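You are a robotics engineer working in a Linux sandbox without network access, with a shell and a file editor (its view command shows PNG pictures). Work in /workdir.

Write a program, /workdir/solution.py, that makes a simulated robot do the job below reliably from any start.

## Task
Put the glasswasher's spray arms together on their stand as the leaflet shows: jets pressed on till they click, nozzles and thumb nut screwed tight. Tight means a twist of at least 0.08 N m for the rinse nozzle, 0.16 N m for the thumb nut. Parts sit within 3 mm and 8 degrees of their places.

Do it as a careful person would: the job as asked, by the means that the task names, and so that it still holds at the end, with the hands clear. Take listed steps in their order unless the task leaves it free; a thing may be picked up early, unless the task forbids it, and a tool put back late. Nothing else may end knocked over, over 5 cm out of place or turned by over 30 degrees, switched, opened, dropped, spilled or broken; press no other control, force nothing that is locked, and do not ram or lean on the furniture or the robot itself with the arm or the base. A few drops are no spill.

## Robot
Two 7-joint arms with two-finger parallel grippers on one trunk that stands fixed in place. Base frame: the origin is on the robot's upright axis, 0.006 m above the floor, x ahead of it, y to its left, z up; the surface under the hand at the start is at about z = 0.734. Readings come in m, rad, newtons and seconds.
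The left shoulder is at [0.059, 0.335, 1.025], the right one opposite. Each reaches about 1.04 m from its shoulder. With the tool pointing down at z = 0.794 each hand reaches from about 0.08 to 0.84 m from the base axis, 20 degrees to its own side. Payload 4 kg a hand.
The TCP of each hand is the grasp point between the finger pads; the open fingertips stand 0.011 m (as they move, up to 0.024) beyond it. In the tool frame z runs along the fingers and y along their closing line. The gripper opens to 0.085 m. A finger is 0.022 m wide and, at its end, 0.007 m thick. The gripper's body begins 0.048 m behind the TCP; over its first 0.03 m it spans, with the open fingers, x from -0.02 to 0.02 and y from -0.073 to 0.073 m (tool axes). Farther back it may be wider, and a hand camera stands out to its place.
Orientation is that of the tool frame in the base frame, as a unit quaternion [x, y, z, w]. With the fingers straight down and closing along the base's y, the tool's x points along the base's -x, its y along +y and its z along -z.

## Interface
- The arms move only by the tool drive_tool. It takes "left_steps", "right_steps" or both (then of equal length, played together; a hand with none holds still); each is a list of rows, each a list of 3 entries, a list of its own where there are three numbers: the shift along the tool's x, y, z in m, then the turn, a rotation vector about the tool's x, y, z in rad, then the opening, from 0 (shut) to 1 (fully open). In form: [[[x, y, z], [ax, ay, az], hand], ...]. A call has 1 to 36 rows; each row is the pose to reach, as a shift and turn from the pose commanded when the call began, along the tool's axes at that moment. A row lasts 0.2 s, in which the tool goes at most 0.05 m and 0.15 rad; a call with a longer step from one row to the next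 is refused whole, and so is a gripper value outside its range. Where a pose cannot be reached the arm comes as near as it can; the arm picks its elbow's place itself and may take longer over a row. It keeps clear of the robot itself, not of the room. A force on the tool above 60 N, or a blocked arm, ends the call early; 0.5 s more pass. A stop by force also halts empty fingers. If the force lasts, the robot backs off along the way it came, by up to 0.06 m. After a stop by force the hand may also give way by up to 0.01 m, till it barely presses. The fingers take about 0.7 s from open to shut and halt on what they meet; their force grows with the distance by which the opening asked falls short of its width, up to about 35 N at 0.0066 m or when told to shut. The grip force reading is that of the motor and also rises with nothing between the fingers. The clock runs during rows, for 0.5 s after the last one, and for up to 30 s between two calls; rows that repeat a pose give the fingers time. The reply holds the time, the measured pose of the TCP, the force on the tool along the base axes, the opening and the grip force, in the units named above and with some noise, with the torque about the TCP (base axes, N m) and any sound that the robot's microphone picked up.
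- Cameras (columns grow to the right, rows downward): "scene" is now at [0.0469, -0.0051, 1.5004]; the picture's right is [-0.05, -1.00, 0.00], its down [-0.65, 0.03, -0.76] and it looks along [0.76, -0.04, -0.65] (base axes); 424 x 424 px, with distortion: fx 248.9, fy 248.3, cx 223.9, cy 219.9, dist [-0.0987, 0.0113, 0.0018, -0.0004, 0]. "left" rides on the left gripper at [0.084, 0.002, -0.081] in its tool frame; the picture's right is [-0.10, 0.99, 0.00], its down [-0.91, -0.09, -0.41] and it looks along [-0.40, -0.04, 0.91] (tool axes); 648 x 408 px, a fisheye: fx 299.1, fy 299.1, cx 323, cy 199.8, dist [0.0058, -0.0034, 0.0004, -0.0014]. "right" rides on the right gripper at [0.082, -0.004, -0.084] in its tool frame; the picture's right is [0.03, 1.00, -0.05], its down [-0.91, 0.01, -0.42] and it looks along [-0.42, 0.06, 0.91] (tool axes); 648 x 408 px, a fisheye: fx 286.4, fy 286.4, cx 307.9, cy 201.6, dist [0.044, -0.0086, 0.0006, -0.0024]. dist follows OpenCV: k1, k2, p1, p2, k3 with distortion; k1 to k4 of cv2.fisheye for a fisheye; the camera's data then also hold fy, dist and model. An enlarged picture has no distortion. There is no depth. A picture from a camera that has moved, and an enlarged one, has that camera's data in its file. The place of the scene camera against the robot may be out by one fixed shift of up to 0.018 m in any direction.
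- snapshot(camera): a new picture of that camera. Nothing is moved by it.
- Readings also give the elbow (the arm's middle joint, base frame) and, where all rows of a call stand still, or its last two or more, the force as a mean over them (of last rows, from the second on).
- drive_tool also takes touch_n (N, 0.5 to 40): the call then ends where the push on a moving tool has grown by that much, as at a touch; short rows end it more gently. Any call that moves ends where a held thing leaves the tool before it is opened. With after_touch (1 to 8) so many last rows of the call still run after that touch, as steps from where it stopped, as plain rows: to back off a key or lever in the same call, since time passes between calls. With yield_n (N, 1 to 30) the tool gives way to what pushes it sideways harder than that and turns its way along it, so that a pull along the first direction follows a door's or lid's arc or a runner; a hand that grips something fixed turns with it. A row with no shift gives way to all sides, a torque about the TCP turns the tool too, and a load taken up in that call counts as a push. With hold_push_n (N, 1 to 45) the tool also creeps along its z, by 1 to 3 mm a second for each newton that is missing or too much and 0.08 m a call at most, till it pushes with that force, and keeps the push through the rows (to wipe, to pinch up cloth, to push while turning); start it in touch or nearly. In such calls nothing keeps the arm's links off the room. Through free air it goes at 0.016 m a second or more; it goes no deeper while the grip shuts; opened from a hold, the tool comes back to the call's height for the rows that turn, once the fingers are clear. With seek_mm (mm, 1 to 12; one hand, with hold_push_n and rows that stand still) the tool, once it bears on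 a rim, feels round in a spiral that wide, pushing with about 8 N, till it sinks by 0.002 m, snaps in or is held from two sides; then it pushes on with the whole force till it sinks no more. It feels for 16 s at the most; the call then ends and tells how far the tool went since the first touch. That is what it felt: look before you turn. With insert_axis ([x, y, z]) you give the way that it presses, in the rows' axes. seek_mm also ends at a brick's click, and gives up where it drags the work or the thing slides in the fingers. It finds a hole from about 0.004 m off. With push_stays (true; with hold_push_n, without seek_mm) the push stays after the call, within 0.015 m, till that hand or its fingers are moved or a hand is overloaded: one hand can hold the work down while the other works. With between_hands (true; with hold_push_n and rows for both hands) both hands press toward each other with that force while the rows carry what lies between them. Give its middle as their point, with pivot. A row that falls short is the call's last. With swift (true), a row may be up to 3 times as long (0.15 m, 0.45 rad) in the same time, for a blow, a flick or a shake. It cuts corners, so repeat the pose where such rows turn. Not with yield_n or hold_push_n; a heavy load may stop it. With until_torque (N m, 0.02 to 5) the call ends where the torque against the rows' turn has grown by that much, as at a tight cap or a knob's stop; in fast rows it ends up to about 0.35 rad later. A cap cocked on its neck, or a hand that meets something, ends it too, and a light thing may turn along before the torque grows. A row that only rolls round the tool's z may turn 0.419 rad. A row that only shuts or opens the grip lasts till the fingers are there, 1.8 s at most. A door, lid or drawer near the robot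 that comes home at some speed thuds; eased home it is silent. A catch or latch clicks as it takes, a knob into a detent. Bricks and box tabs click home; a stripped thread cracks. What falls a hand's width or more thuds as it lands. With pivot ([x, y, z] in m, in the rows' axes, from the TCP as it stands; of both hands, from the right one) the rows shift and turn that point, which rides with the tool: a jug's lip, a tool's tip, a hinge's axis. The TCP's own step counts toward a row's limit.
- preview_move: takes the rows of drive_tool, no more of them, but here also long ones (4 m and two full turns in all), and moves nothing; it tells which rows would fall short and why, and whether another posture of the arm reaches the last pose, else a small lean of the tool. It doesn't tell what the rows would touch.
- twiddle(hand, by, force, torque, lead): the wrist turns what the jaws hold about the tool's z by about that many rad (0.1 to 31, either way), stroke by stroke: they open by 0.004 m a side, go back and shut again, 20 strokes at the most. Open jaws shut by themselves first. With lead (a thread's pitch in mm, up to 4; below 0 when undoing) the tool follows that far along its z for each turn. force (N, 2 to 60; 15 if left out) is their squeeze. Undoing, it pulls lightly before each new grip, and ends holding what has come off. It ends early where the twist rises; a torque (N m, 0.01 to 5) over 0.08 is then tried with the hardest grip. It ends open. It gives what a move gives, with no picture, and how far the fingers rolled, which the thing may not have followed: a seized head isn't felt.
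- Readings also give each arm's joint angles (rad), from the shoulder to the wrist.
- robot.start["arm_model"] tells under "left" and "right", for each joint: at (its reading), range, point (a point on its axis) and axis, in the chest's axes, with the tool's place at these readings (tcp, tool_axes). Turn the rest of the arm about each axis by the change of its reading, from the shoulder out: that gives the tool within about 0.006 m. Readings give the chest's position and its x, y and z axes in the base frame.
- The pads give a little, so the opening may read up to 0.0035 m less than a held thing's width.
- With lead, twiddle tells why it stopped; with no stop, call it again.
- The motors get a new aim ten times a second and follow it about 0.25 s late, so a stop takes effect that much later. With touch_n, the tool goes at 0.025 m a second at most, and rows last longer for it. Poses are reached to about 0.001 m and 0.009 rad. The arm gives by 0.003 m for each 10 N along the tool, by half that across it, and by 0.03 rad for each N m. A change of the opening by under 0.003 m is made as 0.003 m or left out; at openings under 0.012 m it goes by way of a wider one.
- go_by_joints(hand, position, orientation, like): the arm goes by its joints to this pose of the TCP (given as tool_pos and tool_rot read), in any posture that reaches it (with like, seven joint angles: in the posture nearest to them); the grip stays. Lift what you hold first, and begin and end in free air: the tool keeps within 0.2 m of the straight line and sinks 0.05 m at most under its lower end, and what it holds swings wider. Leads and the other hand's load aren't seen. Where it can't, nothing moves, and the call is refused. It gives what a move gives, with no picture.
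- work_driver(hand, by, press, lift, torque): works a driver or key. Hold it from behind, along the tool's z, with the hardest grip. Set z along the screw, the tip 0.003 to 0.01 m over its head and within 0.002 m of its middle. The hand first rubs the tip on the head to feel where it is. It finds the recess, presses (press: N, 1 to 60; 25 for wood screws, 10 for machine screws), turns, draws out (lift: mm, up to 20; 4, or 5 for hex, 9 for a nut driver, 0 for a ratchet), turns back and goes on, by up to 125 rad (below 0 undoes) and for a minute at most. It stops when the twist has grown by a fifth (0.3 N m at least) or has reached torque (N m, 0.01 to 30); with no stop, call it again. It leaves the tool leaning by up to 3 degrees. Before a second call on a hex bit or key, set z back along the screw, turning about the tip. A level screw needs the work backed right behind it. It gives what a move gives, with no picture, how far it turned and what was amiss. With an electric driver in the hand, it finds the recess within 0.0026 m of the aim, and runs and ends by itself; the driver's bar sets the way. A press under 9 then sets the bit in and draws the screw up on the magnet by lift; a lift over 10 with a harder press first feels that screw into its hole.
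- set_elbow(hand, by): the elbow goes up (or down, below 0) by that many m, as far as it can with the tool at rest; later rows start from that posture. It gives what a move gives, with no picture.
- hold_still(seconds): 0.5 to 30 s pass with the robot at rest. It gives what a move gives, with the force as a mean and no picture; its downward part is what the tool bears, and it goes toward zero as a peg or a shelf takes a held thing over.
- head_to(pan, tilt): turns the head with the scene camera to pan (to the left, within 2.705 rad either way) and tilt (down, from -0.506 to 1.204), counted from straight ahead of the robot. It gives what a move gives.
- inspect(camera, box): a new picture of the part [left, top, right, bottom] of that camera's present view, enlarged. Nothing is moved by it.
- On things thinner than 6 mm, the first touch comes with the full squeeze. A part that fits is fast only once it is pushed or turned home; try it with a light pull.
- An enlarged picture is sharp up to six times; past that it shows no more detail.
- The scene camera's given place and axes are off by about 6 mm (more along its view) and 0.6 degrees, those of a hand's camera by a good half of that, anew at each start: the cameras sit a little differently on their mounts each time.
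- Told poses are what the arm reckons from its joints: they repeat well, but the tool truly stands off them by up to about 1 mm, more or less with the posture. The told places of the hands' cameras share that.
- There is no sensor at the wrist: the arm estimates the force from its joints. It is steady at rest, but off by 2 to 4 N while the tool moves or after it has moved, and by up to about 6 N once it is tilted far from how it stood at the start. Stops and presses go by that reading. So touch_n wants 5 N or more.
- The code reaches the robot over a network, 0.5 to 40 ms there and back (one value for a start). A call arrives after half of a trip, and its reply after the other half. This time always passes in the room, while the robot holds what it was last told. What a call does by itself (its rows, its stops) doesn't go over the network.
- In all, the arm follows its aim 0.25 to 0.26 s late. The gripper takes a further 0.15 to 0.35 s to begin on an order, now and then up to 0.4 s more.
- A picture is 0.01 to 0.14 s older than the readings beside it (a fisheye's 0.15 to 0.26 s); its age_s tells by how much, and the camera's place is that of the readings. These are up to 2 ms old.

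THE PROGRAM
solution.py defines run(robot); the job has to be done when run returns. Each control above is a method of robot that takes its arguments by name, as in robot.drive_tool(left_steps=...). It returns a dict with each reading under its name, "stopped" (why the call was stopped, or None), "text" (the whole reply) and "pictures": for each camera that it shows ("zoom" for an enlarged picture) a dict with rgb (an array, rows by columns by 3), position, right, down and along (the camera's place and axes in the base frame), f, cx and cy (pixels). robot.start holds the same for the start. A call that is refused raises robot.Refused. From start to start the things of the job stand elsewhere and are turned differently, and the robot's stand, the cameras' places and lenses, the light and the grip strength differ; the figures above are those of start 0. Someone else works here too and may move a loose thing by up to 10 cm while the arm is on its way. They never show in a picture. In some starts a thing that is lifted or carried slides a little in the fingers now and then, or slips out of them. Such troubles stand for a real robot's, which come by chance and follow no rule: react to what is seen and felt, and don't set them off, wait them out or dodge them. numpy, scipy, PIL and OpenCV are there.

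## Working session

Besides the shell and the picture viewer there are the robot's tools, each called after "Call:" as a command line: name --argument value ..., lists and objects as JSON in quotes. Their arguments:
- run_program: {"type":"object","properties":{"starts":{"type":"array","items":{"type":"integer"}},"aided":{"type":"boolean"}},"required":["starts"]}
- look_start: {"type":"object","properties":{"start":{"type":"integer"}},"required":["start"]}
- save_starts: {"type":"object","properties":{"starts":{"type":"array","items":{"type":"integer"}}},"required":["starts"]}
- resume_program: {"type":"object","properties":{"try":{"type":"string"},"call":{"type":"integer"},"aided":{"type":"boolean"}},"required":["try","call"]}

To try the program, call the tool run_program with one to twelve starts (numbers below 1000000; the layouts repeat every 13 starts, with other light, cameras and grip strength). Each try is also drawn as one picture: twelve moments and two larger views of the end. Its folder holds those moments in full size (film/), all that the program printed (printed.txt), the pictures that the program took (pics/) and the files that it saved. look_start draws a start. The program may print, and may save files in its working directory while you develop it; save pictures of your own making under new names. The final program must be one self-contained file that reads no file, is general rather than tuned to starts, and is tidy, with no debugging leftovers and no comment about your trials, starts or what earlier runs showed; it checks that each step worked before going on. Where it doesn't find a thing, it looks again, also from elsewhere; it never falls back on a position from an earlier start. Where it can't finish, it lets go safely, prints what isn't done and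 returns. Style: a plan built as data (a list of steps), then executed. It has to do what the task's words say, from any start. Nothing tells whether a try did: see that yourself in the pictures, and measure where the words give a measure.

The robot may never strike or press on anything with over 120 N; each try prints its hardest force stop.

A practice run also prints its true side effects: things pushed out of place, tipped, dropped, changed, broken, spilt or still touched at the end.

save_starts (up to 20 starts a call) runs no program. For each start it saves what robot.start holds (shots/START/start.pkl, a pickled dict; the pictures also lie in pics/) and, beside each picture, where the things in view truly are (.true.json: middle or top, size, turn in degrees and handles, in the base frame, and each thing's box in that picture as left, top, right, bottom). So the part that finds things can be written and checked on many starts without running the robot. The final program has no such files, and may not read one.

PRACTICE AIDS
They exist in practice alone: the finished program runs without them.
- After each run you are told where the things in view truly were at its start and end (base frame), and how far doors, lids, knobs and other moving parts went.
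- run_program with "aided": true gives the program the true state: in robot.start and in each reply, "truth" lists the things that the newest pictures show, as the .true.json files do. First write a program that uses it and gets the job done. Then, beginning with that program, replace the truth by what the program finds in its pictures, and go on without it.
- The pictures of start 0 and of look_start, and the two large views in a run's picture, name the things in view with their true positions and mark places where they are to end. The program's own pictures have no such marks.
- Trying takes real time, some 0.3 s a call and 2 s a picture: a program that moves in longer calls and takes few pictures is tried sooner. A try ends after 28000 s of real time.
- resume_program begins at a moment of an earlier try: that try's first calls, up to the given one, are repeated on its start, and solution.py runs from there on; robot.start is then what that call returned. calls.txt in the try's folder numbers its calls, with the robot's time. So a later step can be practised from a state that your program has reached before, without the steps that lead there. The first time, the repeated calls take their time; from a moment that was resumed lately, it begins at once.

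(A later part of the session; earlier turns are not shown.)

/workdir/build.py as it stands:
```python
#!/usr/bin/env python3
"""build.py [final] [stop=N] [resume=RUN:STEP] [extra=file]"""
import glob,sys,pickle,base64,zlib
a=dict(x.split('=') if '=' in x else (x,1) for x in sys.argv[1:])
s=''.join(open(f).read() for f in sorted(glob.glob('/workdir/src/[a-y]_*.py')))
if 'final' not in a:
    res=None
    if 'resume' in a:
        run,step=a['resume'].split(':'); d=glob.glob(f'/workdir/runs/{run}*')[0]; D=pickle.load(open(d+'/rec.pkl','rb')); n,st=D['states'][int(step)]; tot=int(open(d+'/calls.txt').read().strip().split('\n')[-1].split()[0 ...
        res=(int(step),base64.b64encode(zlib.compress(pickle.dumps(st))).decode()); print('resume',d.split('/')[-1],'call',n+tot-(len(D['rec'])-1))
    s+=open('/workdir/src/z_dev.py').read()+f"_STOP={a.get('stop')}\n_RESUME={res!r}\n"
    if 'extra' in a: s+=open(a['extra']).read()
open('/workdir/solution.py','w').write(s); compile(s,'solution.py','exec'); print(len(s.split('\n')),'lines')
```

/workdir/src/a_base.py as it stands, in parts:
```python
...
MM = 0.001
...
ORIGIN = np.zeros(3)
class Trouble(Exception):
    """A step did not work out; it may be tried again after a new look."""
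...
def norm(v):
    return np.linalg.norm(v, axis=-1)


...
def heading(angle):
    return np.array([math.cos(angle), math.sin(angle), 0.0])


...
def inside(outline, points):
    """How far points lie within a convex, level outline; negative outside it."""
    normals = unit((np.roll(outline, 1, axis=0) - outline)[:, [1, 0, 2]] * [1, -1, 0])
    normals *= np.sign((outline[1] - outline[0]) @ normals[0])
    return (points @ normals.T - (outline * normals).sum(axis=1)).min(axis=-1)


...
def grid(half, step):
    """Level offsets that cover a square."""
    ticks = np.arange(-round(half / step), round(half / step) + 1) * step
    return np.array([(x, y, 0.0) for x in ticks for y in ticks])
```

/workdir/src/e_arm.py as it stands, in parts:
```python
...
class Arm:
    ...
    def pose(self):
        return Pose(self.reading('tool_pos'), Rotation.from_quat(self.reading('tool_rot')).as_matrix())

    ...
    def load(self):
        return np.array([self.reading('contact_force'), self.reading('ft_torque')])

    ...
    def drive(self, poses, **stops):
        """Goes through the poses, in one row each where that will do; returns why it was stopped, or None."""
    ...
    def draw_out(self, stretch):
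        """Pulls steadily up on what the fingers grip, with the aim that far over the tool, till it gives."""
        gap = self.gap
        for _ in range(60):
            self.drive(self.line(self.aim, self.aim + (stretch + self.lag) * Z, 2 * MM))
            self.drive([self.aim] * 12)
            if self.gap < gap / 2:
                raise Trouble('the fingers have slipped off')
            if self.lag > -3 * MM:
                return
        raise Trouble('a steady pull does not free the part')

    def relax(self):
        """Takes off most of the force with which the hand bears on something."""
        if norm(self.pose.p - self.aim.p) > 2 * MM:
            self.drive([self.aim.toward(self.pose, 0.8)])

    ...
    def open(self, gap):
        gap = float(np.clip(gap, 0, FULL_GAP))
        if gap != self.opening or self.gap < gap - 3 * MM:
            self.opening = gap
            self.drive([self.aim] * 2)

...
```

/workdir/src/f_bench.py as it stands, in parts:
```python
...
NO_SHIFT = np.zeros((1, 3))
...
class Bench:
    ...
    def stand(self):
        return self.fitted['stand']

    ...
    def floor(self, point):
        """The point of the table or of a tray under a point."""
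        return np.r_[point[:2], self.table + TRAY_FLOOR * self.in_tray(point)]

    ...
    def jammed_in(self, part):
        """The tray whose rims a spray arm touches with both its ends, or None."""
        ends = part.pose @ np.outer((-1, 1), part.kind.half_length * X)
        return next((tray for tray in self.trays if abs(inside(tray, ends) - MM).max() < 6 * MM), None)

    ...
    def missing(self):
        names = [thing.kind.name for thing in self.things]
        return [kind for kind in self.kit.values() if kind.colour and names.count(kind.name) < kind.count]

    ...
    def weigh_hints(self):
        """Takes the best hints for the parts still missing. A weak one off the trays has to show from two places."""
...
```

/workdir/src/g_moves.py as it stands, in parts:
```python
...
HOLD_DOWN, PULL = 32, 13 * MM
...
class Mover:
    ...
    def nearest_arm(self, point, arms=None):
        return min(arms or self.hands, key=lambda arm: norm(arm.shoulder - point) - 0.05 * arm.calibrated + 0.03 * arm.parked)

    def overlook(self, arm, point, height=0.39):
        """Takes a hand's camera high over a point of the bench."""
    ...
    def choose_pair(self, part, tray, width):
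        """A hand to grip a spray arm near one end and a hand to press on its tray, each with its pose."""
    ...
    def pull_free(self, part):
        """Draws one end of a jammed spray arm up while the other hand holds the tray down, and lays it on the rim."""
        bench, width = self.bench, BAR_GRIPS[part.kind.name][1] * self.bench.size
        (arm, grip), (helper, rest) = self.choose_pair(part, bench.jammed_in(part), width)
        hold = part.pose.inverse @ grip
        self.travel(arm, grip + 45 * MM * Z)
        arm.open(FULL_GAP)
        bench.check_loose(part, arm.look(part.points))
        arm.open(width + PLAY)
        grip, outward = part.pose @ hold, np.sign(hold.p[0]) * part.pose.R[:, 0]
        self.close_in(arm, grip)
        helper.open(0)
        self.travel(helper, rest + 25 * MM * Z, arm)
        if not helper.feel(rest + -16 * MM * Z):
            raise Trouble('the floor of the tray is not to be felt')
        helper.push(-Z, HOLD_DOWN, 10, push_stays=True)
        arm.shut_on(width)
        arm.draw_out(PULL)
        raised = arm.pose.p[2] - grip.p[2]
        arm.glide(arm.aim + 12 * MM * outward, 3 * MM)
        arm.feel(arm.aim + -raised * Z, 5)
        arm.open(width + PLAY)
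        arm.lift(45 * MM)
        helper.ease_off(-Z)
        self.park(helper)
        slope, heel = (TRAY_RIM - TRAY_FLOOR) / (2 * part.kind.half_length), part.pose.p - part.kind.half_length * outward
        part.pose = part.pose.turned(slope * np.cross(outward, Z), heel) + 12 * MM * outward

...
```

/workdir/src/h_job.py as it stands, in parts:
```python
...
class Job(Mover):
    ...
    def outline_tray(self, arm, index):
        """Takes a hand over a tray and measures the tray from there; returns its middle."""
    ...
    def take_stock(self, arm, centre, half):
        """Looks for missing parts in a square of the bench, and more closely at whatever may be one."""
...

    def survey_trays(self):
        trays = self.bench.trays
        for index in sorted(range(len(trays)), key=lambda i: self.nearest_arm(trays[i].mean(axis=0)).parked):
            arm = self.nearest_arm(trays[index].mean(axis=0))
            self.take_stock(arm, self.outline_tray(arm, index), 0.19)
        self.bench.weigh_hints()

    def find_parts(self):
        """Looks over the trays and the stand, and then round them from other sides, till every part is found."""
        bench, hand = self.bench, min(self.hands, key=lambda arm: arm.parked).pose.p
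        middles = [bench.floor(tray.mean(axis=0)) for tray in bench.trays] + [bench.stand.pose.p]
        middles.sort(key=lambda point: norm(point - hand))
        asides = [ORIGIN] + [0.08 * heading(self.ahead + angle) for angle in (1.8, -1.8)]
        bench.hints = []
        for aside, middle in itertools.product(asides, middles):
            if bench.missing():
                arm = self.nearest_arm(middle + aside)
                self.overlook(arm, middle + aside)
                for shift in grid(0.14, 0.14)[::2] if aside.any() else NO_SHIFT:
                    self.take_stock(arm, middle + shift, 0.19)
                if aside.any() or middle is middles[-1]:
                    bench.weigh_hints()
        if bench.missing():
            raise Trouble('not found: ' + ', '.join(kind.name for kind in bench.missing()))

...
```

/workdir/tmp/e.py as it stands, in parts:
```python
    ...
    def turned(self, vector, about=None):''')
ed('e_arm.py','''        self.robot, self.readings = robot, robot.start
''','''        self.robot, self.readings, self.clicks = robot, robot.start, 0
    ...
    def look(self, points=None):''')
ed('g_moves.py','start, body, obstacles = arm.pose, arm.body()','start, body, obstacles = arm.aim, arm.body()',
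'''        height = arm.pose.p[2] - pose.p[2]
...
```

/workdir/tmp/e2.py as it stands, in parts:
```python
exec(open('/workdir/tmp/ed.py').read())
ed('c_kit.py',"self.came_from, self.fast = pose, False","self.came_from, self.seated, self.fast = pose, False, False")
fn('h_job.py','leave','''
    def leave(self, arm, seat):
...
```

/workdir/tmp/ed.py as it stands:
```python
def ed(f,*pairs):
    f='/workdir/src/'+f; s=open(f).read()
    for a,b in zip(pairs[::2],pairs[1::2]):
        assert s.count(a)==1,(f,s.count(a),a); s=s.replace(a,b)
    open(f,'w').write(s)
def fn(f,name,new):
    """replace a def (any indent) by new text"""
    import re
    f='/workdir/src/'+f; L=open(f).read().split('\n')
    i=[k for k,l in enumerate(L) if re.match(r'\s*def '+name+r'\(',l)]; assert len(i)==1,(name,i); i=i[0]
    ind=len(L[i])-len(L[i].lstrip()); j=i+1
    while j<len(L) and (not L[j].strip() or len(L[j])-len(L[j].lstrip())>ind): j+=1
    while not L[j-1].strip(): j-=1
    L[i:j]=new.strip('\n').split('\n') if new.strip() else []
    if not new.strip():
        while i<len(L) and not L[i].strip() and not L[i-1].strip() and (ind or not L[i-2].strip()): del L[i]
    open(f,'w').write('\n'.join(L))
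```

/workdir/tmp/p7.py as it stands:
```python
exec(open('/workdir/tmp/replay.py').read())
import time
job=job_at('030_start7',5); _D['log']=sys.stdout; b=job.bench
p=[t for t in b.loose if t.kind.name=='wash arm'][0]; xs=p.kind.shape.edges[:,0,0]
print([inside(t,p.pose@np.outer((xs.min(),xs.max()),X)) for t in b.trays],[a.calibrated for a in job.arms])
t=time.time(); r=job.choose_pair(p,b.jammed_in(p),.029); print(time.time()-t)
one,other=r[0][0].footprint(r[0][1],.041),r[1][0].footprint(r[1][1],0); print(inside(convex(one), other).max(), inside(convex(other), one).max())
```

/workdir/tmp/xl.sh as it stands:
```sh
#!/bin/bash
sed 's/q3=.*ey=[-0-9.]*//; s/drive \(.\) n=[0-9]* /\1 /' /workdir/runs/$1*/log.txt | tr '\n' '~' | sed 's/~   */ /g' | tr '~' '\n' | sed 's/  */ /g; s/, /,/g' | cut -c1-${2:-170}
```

```bash
cd /workdir && tmp/xl.sh 037 | sed "s/[(')]//g" | cut -c1-150 | head -90
```

```text
 #1 snapshot 
 #2 snapshot 
== 5 put on the wash arm call 2,t 0,cpu 0,wall 2 choose_grasp 27.8 left lean 0.54->0.54 at [-6 0 36] twist 0.31->0.94 stretch 0.441->0.684 tilt 0.0->0
 #3 r t=208 p=[678.6 -169.9 960.3] F=[0 -1 -2] gap=85.2 [0 -1 -2] [[654 292 759],0,[684 206 748],0]
 #4 go_by r n=0 t=211 p=[338.8 -350.4 1040.6] F=[1 1 -2] gap=85.2 
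 #5 go_by l n=0 t=214 p=[760.7 318.6 961.1] F=[-2 2 -0] gap=85.2 
 #6 l t=217 p=[760.5 318.5 816.9] F=[-1 2 0] gap=85.2 [1 1 -2] [[654 292 759],0,[684 206 748],0]
 #7 inspect [231,212,427,408] search check_loose [0.71 0.45] check_loose wash arm err[-0.3 -1.2 0.3] yaw 0.1 tilt 0.0/0
 #8 l t=219 p=[760.6 318.6 817.2] F=[-1 2 0] gap=41.2 [1 1 -2] [[654 292 759],0,[684 206 748],0]
 #9 l t=220 p=[760.2 317.7 813.1] F=[-2 2 -0] gap=41.2 [1 1 -2] [[654 292 759],0,[684 206 748],0]
 #10 l t=224 p=[760.8 317.9 773.4] F=[-1 2 1] gap=41.2 {touch_n: 8} [1 1 -2] [[654 292 759],0,[684 206 748],0]
 #11 r t=225 p=[339.2 -350.1 1040.4] F=[1 1 -2] gap=0.0 [1 1 -2] [[654 292 759],0,[684 206 748],0]
 #12 go_by r n=0 t=229 p=[719.1 195.5 960.1] F=[-1 -3 -1] gap=0.0 
 #13 r t=232 p=[719.5 195.4 798.5] F=[-0 -1 -2] gap=0.0 [-0 -1 -2] [[654 292 759],0,[684 206 748],0]
 #14 r t=238 p=[719.5 195.1 768.9] F=[-1 -2 0] gap=0.0 {touch_n: 7} stopped in row 24 right hand: the force on the tool changed by as much as was aske
 #15 r t=240 p=[719.3 194.7 768.6] F=[-18 -17 32] gap=0.0 {hold_push_n: 32,push_stays: True} [-18 -17 32] [[654 292 759],0,[684 206 748],0]
 #16 l t=242 p=[759.8 319.0 774.7] F=[-2 4 2] gap=28.0 [-18 -16 32] [[654 292 759],0,[684 206 748],0]
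 #17 l t=244 p=[760.5 320.9 774.9] F=[8 4 -19] gap=28.0 [-18 -16 32] [[655 293 759],0,[684 207 748],0]
 #18 l t=247 p=[760.4 321.3 775.2] F=[8 5 -18] gap=28.0 [-18 -16 32] [[655 293 759],0,[685 207 748],0]
 #19 l t=248 p=[760.4 321.4 775.3] F=[8 5 -18] gap=28.0 [-18 -16 32] [[655 293 760],0,[685 207 748],0]
 #20 l t=251 p=[760.1 321.6 775.5] F=[9 6 -18] gap=28.0 [-18 -16 32] [[655 293 760],0,[685 207 748],0]
 #21 l t=251 p=[760.0 321.7 775.6] F=[9 6 -18] gap=28.0 [-18 -16 32] [[655 293 760],0,[685 207 748],0]
 #22 l t=254 p=[759.9 322.0 775.8] F=[8 6 -18] gap=28.0 [-18 -16 32] [[655 293 760],0,[685 207 748],0]
 #23 l t=255 p=[759.9 322.1 775.9] F=[8 6 -18] gap=28.0 [-18 -16 32] [[655 293 760],0,[685 207 748],0]
 #24 l t=258 p=[759.9 322.2 776.1] F=[8 6 -18] gap=28.0 [-18 -15 32] [[655 293 760],0,[685 207 748],0]
 #25 l t=259 p=[759.8 322.3 776.2] F=[8 6 -18] gap=28.0 [-18 -16 32] [[655 293 760],0,[685 207 748],0]
 #26 l t=262 p=[759.7 322.5 776.6] F=[7 7 -17] gap=28.0 [-18 -16 32] [[655 293 760],0,[685 207 748],0]
 #27 l t=262 p=[759.8 322.7 776.6] F=[7 7 -17] gap=28.0 [-18 -15 32] [[655 293 760],1,[685 207 748],0]
 #28 l t=265 p=[759.6 322.9 776.9] F=[7 7 -17] gap=28.0 [-18 -15 32] [[655 293 761],1,[685 207 748],0]
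 #29 l t=266 p=[759.6 322.9 777.0] F=[8 7 -17] gap=28.0 [-18 -16 32] [[655 293 761],1,[685 207 748],0]
 #30 l t=269 p=[759.4 323.3 777.4] F=[7 7 -17] gap=28.0 [-18 -15 32] [[655 293 761],1,[685 207 748],0]
 #31 l t=270 p=[759.4 323.4 777.5] F=[8 6 -18] gap=28.0 [-18 -15 32] [[655 293 761],1,[685 207 748],0]
 #32 l t=272 p=[759.2 323.6 777.8] F=[7 7 -18] gap=28.0 [-18 -15 32] [[655 293 761],1,[685 207 748],0]
 #33 l t=273 p=[759.2 323.6 777.9] F=[7 8 -18] gap=28.0 [-18 -15 32] [[655 293 761],1,[685 207 748],0]
 #34 l t=276 p=[759.0 323.5 778.3] F=[7 8 -18] gap=28.0 [-18 -15 32] [[655 293 761],1,[685 207 748],0]
 #35 l t=277 p=[759.0 323.5 778.3] F=[5 7 -16] gap=28.0 [-18 -15 32] [[655 293 761],1,[685 207 748],0]
 #36 l t=280 p=[758.9 323.7 778.7] F=[5 7 -16] gap=28.0 [-18 -15 32] [[655 293 761],1,[685 207 748],0]
 #37 l t=280 p=[758.9 323.7 778.8] F=[5 7 -16] gap=28.0 [-18 -15 32] [[655 293 761],1,[685 207 748],0]
 #38 l t=283 p=[758.7 323.8 779.2] F=[5 7 -16] gap=28.0 [-18 -15 32] [[655 293 762],1,[685 207 748],0]
 #39 l t=284 p=[758.7 323.8 779.3] F=[5 7 -17] gap=28.0 [-18 -15 32] [[655 293 762],1,[685 207 748],0]
 #40 l t=287 p=[758.6 323.9 779.6] F=[6 8 -16] gap=28.0 [-18 -15 32] [[655 293 762],1,[685 207 748],0]
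 #41 l t=288 p=[758.6 324.0 779.7] F=[6 8 -17] gap=28.0 [-18 -15 32] [[655 293 762],1,[685 207 748],0]
 #42 l t=291 p=[758.5 324.0 780.1] F=[6 8 -16] gap=28.4 [-18 -15 32] [[655 293 762],1,[685 207 748],0]
 #43 l t=291 p=[758.4 324.0 780.2] F=[6 8 -17] gap=28.4 [-18 -15 32] [[655 293 762],1,[685 207 748],0]
 #44 l t=294 p=[758.3 324.1 780.5] F=[5 8 -17] gap=28.4 [-18 -15 31] [[655 293 762],1,[685 207 748],0]
 #45 l t=295 p=[758.3 324.1 780.6] F=[6 8 -18] gap=28.4 [-18 -15 32] [[655 293 762],1,[685 207 748],0]
 #46 l t=298 p=[758.3 324.1 780.9] F=[6 8 -17] gap=28.4 [-18 -15 32] [[655 293 762],1,[685 207 748],0]
 #47 l t=299 p=[758.6 324.2 781.0] F=[4 7 -17] gap=28.4 [-17 -15 31] [[655 293 762],1,[685 208 748],0]
 #48 l t=302 p=[758.7 324.3 781.3] F=[5 8 -16] gap=28.4 [-17 -15 31] [[655 293 763],1,[685 208 748],0]
 #49 l t=302 p=[758.6 324.3 781.3] F=[6 7 -17] gap=28.4 [-17 -15 32] [[655 293 763],1,[685 208 748],0]
 #50 l t=305 p=[758.5 324.7 781.5] F=[6 7 -17] gap=28.4 [-17 -14 31] [[655 293 763],1,[685 208 748],0]
 #51 l t=306 p=[758.5 324.7 781.6] F=[6 8 -18] gap=28.4 [-17 -15 31] [[655 293 763],1,[685 208 748],0]
 #52 l t=309 p=[758.4 324.7 781.9] F=[6 8 -17] gap=28.4 [-17 -14 31] [[655 293 763],1,[685 208 748],0]
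 #53 l t=310 p=[758.4 324.7 782.0] F=[6 8 -17] gap=28.4 [-17 -14 31] [[655 293 763],1,[685 208 748],0]
 #54 l t=312 p=[758.4 324.4 782.2] F=[4 8 -17] gap=28.4 [-17 -14 31] [[656 293 763],1,[685 208 748],0]
 #55 l t=313 p=[758.4 324.4 782.2] F=[4 8 -17] gap=28.4 [-17 -14 31] [[656 293 763],1,[685 208 748],0]
 #56 l t=316 p=[758.3 324.5 782.5] F=[5 8 -17] gap=28.4 [-17 -14 31] [[656 293 763],1,[685 208 748],0]
 #57 l t=317 p=[758.4 324.4 782.6] F=[4 8 -17] gap=28.4 [-16 -14 31] [[656 293 763],1,[685 208 748],0]
 #58 l t=320 p=[758.5 324.6 782.8] F=[4 8 -16] gap=28.4 [-16 -14 31] [[656 293 764],1,[685 208 748],0]
 #59 l t=320 p=[758.5 324.6 782.9] F=[4 8 -16] gap=28.4 [-16 -14 31] [[656 293 764],1,[685 208 748],0]
 #60 l t=323 p=[758.5 324.6 783.2] F=[3 8 -16] gap=28.4 [-16 -14 31] [[656 293 764],1,[685 208 748],0]
 #61 l t=324 p=[758.5 324.6 783.2] F=[6 8 -18] gap=28.4 [-16 -14 31] [[656 293 764],1,[685 208 748],0]
 #62 l t=327 p=[758.5 324.5 783.6] F=[5 8 -17] gap=28.4 [-16 -14 31] [[656 293 764],1,[685 208 748],0]
 #63 l t=328 p=[758.6 324.5 783.7] F=[4 8 -16] gap=28.4 [-16 -14 31] [[656 293 764],1,[685 208 748],0]
 #64 l t=331 p=[758.5 324.5 783.9] F=[4 8 -16] gap=28.4 [-16 -14 31] [[656 293 764],1,[685 208 748],0]
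 #65 l t=331 p=[758.5 324.5 784.0] F=[4 8 -16] gap=28.4 [-16 -14 31] [[656 293 764],1,[685 208 748],0]
 #66 l t=334 p=[758.5 324.7 784.2] F=[4 8 -16] gap=28.4 [-16 -14 31] [[656 292 764],1,[685 208 748],0]
 #67 l t=335 p=[758.5 324.7 784.2] F=[4 8 -16] gap=28.4 [-16 -14 31] [[656 292 764],1,[685 208 748],0]
 #68 l t=338 p=[758.4 324.7 784.5] F=[4 8 -16] gap=28.4 [-16 -14 31] [[656 292 765],1,[685 208 748],0]
 #69 l t=339 p=[758.4 324.7 784.5] F=[4 8 -16] gap=28.4 [-16 -14 31] [[656 292 765],1,[685 208 748],0]
 #70 l t=342 p=[758.4 324.8 785.1] F=[4 8 -16] gap=28.4 [-16 -14 31] [[656 292 765],1,[686 208 748],0]
 #71 l t=342 p=[758.4 324.8 785.2] F=[5 8 -18] gap=28.4 [-16 -14 31] [[656 292 765],1,[686 208 748],0]
 #72 l t=345 p=[758.4 324.8 785.4] F=[4 8 -18] gap=28.4 [-16 -14 31] [[656 292 765],1,[686 208 748],0]
 #73 l t=346 p=[758.4 324.8 785.5] F=[4 8 -18] gap=28.4 [-16 -14 31] [[656 292 765],1,[686 208 748],0]
 #74 l t=349 p=[758.1 324.6 785.5] F=[4 8 -17] gap=28.4 [-16 -14 31] [[656 292 765],1,[686 208 748],0]
 #75 l t=350 p=[758.1 324.6 785.6] F=[4 8 -17] gap=28.4 [-16 -14 31] [[656 292 765],1,[686 208 748],0]
 #76 l t=352 p=[758.0 324.5 785.8] F=[4 8 -17] gap=28.4 [-16 -14 31] [[656 292 765],2,[686 208 748],0]
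 #77 l t=353 p=[758.1 324.5 785.8] F=[4 8 -18] gap=28.4 [-16 -14 31] [[656 292 765],2,[686 208 748],0]
 #78 l t=356 p=[758.2 324.5 786.2] F=[4 8 -18] gap=28.4 [-16 -14 31] [[656 292 766],2,[686 208 748],0]
 #79 l t=357 p=[758.2 324.5 786.2] F=[4 8 -17] gap=28.4 [-16 -14 31] [[656 292 766],2,[686 208 748],0]
 #80 l t=360 p=[758.2 324.5 786.5] F=[4 8 -17] gap=28.4 [-16 -14 31] [[656 292 766],2,[686 208 748],0]
 #81 l t=361 p=[758.2 324.5 786.5] F=[3 8 -17] gap=28.4 [-16 -14 31] [[657 292 766],2,[686 208 748],0]
 #82 l t=364 p=[758.2 324.5 786.7] F=[3 8 -17] gap=28.4 [-16 -14 31] [[657 292 766],2,[686 208 748],0]
 #83 l t=364 p=[758.1 324.5 786.6] F=[4 7 -18] gap=28.4 [-16 -14 31] [[657 292 766],2,[686 208 748],0]
 #84 l t=367 p=[758.1 324.5 786.8] F=[4 7 -17] gap=28.4 [-16 -13 31] [[657 292 766],2,[686 208 748],0]
 #85 l t=368 p=[758.1 324.5 786.9] F=[4 7 -17] gap=28.4 [-16 -14 31] [[657 292 766],2,[686 208 748],0]
 #86 l t=371 p=[758.1 324.5 787.1] F=[4 7 -17] gap=28.8 [-16 -14 31] [[657 292 766],2,[686 208 748],0]
 #87 l t=372 p=[758.1 324.5 787.1] F=[4 7 -17] gap=28.8 [-16 -13 31] [[657 292 766],2,[686 208 748],0]
 #88 l t=374 p=[758.3 324.6 787.4] F=[3 7 -17] gap=28.8 [-16 -13 31] [[657 292 766],2,[686 208 748],0]
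 #89 l t=375 p=[758.3 324.6 787.5] F=[4 7 -18] gap=28.8 [-16 -13 31] [[657 292 767],2,[686 208 748],0]
```

```bash
cd /workdir && tmp/xl.sh 037 260 | sed "s/[(')]//g; s/stopped in row.*asked[^[]*/TOUCH /; s/search [a-z_]* //g" | cut -c1-190 | sed -n '97,$p' | grep -v "go_by"
```

```text
 #96 l t=390 p=[772.8 320.3 834.0] F=[-2 2 -0] gap=41.2 [-9 -7 31] [[671 293 764],2,[690 211 748],0]
 #97 r t=392 p=[723.9 198.7 768.8] F=[4 2 6] gap=0.0 {hold_push_n: 4} [4 2 6] [[671 293 764],2,[690 211 748],0]
 #98 r t=394 p=[722.4 197.4 951.3] F=[-0 -3 -1] gap=0.0 [-0 -3 -1] [[671 293 764],2,[690 211 748],0]
 #100 l t=401 p=[658.5 293.5 816.8] F=[-3 1 -0] gap=41.2 [2 2 -1] [[671 293 764],2,[690 211 748],0]
 #101 l t=403 p=[658.5 293.4 816.9] F=[-2 1 -0] gap=66.4 [2 2 -1] [[671 293 764],2,[690 211 748],0]
 #102 inspect [203,142,469,408] [0.72 0.72] check_loose wash arm err[-0.1 -0.4 0.7] yaw 0.2 tilt 2.1/2
 #103 l t=404 p=[664.5 292.6 813.4] F=[-2 0 1] gap=66.0 [2 2 -1] [[671 293 764],2,[690 211 748],0]
 #104 l t=408 p=[663.9 291.9 775.0] F=[-1 2 0] gap=66.0 {touch_n: 8} [2 2 -1] [[671 293 764],2,[690 211 748],0]
 #105 l t=409 p=[663.9 291.9 775.3] F=[-1 2 0] gap=52.4 [2 2 -1] [[671 293 764],2,[690 211 748],0]
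 #106 l t=411 p=[663.7 291.8 795.5] F=[-1 1 -1] gap=52.4 [2 2 -1] [[671 293 785],2,[690 211 748],0]
 #107 l t=417 p=[677.9 -34.2 930.3] F=[-2 2 -1] gap=52.4 [2 1 -1] [[684 -32 919],0,[690 211 748],0]
 #108 inspect [213,130,491,408] [0.75 0.75 0.75 0.75] check_held 0.75 d[-0.2 -0.2 -0.3] r[0.0 -0.2 0.1] wash arm err[0.1 -0.5 0.2] yaw 0.5 tilt 0.1/0 [0.60 0.60] track [725.4 -52.3 740.7] 52
 #109 l t=419 p=[678.6 -113.9 930.1] F=[-2 2 -1] gap=52.4 [2 1 -1] [[685 -112 919],0,[690 211 748],0]
 #110 inspect [170,122,456,408] [0.72 0.72 0.69 0.47] check_held 0.72 d[0.4 0.1 0.3] r[0.0 -0.0 0.1] wash arm err[0.2 -0.0 0.2] yaw 0.6 tilt 0.2/0 sight [725.5 -52.3 886.6] moved [0.0 -0.0 -
 #111 l t=422 p=[719.0 -54.5 923.8] F=[-1 2 -1] gap=52.4 [2 1 -1] [[725 -53 913],0,[690 211 748],0]
 #112 l t=423 p=[719.1 -54.0 918.0] F=[-1 2 -1] gap=52.4 [2 2 -1] [[726 -52 907],0,[690 211 748],0]
 #113 l t=424 p=[718.9 -54.6 914.5] F=[-2 1 -2] gap=52.4 [2 1 -1] [[725 -52 904],0,[690 211 748],0]
 #114 l t=431 p=[719.0 -54.0 861.4] F=[-2 1 -0] gap=52.4 {touch_n: 7} 
 #115 l t=439 p=[718.9 -53.8 807.2] F=[-1 1 -0] gap=52.4 {touch_n: 7} 
 #116 l t=440 p=[719.1 -53.7 803.6] F=[-1 2 -1] gap=52.4 {touch_n: 7} [2 1 -1] [[726 -52 793],0,[690 211 748],0] offer wash arm aside [0.0 0.0 0.0] depth 108.4 foot 778.2 lag 0.3 [726.0 -52.
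 #117 l t=442 p=[719.1 -53.7 803.6] F=[-1 2 0] gap=65.6 [2 1 -1] [[726 -52 792],0,[690 211 748],0]
 #118 l t=445 p=[718.9 -53.7 921.2] F=[-2 2 -0] gap=65.6 [2 1 -1] [[726 -52 792],0,[690 211 748],0]
 #119 l t=446 p=[718.9 -53.8 921.2] F=[-2 2 -0] gap=85.2 [2 1 -1] [[726 -52 792],0,[690 211 748],0]
 #120 l t=449 p=[604.6 -15.5 939.3] F=[-1 1 -0] gap=85.2 [2 1 -1] [[726 -52 792],0,[690 211 748],0]
 #121 inspect [234,28,560,354] [0.52 0.51] [0.56 0.56 0.56] track [726.4 -51.8 740.5] 52.8 stand err[1.4 0.2 0.6] yaw -0.2 tilt 0.0/0; rel -30.7 wash arm err[0.3 0.3 -0.3] yaw 0.0 tilt 0.2/0
 #122 r t=451 p=[339.1 -350.3 1040.5] F=[2 1 -1] gap=40.8 [2 1 -1] [[726 -52 792],0,[690 211 748],0]
 #123 l t=452 p=[604.7 -15.6 960.9] F=[-2 1 -1] gap=85.2 [2 1 -1] [[726 -52 792],0,[690 211 748],0]
 #126 r t=461 p=[632.4 -89.9 850.9] F=[0 0 -2] gap=40.8 [0 0 -2] [[726 -52 792],0,[690 211 748],0]
 #127 inspect [143,0,473,330] [0.67 0.60] [0.63 0.63 0.63] track [726.2 -51.7 740.7] 52.6 stand err[1.2 0.3 0.8] yaw -0.4 tilt 0.0/0; rel -30.6 wash arm err[-0.0 0.3 -0.1] yaw -0.0 tilt 0.2/
 #128 r t=463 p=[632.4 -89.9 847.1] F=[0 0 -2] gap=40.8 [0 0 -2] [[726 -52 792],0,[690 211 748],0]
 #129 r t=466 p=[631.6 -89.4 807.1] F=[0 0 1] gap=40.8 {touch_n: 8} [0 0 1] [[726 -52 792],0,[690 211 748],0]
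 #130 r t=468 p=[631.5 -89.5 807.0] F=[0 0 1] gap=28.8 [0 0 1] [[726 -52 792],0,[690 211 748],0]
 #131 r t=471 p=[664.2 -132.1 807.0] F=[-2 1 -1] gap=28.8 [-2 1 -1] [[726 -52 792],0,[690 211 748],0]
 #132 r t=472 p=[664.2 -132.1 807.0] F=[-1 2 -2] gap=40.8 [-1 2 -2] [[726 -52 792],0,[690 211 748],0]
 #133 r t=474 p=[664.7 -132.3 851.9] F=[2 2 -3] gap=40.8 [2 2 -3] [[726 -52 792],0,[690 211 748],0]
 #134 r t=476 p=[664.7 -132.2 960.1] F=[1 2 -2] gap=40.8 [1 2 -2] [[726 -52 792],0,[690 211 748],0]
 #136 r t=480 p=[674.3 -72.0 991.0] F=[2 -1 -1] gap=40.8 [2 -1 -1] [[726 -52 792],0,[690 211 748],0]
 #137 r t=481 p=[674.3 -72.0 991.0] F=[2 -1 -1] gap=85.2 [2 -1 -1] [[726 -52 792],0,[690 211 748],0]
 #138 inspect [169,0,463,294] [0.67 0.64] [0.66 0.66 0.66] track [725.9 -52.0 740.7] 52.3 stand err[0.9 0.0 0.8] yaw -0.7 tilt 0.0/0; rel 0.3 wash arm err[0.2 0.2 -0.7] yaw 0.6 tilt 0.3/0
== end call 138,t 481,cpu 8,wall 763
```

```bash
cd /workdir
cat > tmp/e1.py <<'E'
exec(open('/workdir/tmp/ed.py').read())
fn('h_job.py','survey_trays','''
    def survey_trays(self):
        """Looks for the missing parts in the trays, the nearer one first."""
        bench, hand = self.bench, min(self.hands, key=lambda arm: arm.parked).pose.p
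        bench.hints = []
        for index in np.argsort(norm(np.mean(bench.trays, axis=1) - hand)):
            if bench.missing():
                arm = self.nearest_arm(bench.trays[index].mean(axis=0))
                self.take_stock(arm, self.outline_tray(arm, index), 0.19)
        bench.weigh_hints()
''')
fn('h_job.py','find_parts','''
    def find_parts(self):
        """Looks over the trays and the stand, and then round them from other sides, till every part is found."""
        self.survey_trays()
        bench = self.bench
        middles = [bench.stand.pose.p] + [bench.floor(tray.mean(axis=0)) for tray in bench.trays]
        asides = [0.08 * heading(self.ahead + angle) for angle in (1.8, -1.8)]
        for aside, middle in [(ORIGIN, middles[0]), *itertools.product(asides, middles)]:
            if bench.missing():
                arm = self.nearest_arm(middle + aside)
                self.overlook(arm, middle + aside)
                for shift in grid(0.14, 0.14)[::2] if aside.any() else NO_SHIFT:
                    self.take_stock(arm, middle + shift, 0.19)
                bench.weigh_hints()
        if bench.missing():
            raise Trouble('not found: ' + ', '.join(kind.name for kind in bench.missing()))
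''')
fn('e_arm.py','push','''
    def push(self, way, force, rows, shift=ORIGIN, **options):
        """Lets the tool creep along a way till it pushes with a force, while its aim goes by a shift."""
        poses = [self.aim + share * shift for share in np.linspace(0, 1, rows)]
        self.drive(poses, hold_push_n=force, insert_axis=(way @ self.aim.R).tolist(), **options)

    def hold_down(self, force):
        """Bears down and stays so; gives way to any sideways force, which would slide the work."""
        unloaded = self.load[0]
        for share in (0.35, 0.7, 1, 1):
            self.push(-Z, share * force, 7, 0.8 * MM * (self.load[0] - unloaded) * [1, 1, 0], push_stays=True)
''')
ed('e_arm.py','''for _ in range(60):''','''for _ in range(80):''','''        raise Trouble('a steady pull''','''        self.relax()
        raise Trouble('a steady pull''')
ed('g_moves.py','helper.push(-Z, HOLD_DOWN, 10, push_stays=True)','helper.hold_down(HOLD_DOWN)',
'''        (arm, grip), (helper, rest) = self.choose_pair(part, bench.jammed_in(part), width)
''','''        tray = bench.jammed_in(part)
        (arm, grip), (helper, rest) = self.choose_pair(part, tray, width)
''',''' + 12 * MM * outward

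''',''' + 12 * MM * outward
        bench.loose = [other for other in bench.loose if other is part or inside(tray, other.middle) < 0]

''')
E
python3 tmp/e1.py; python3 tmp/p7.py | tail -3; ./build.py
```

```text
    choose_pair [('left', '[761 319 773]', 0.54), ('right', '[720 195 773]', 0.8)]
3.0031630992889404
-0.018184553780501628 -0.01777204333014626
2291 lines
```

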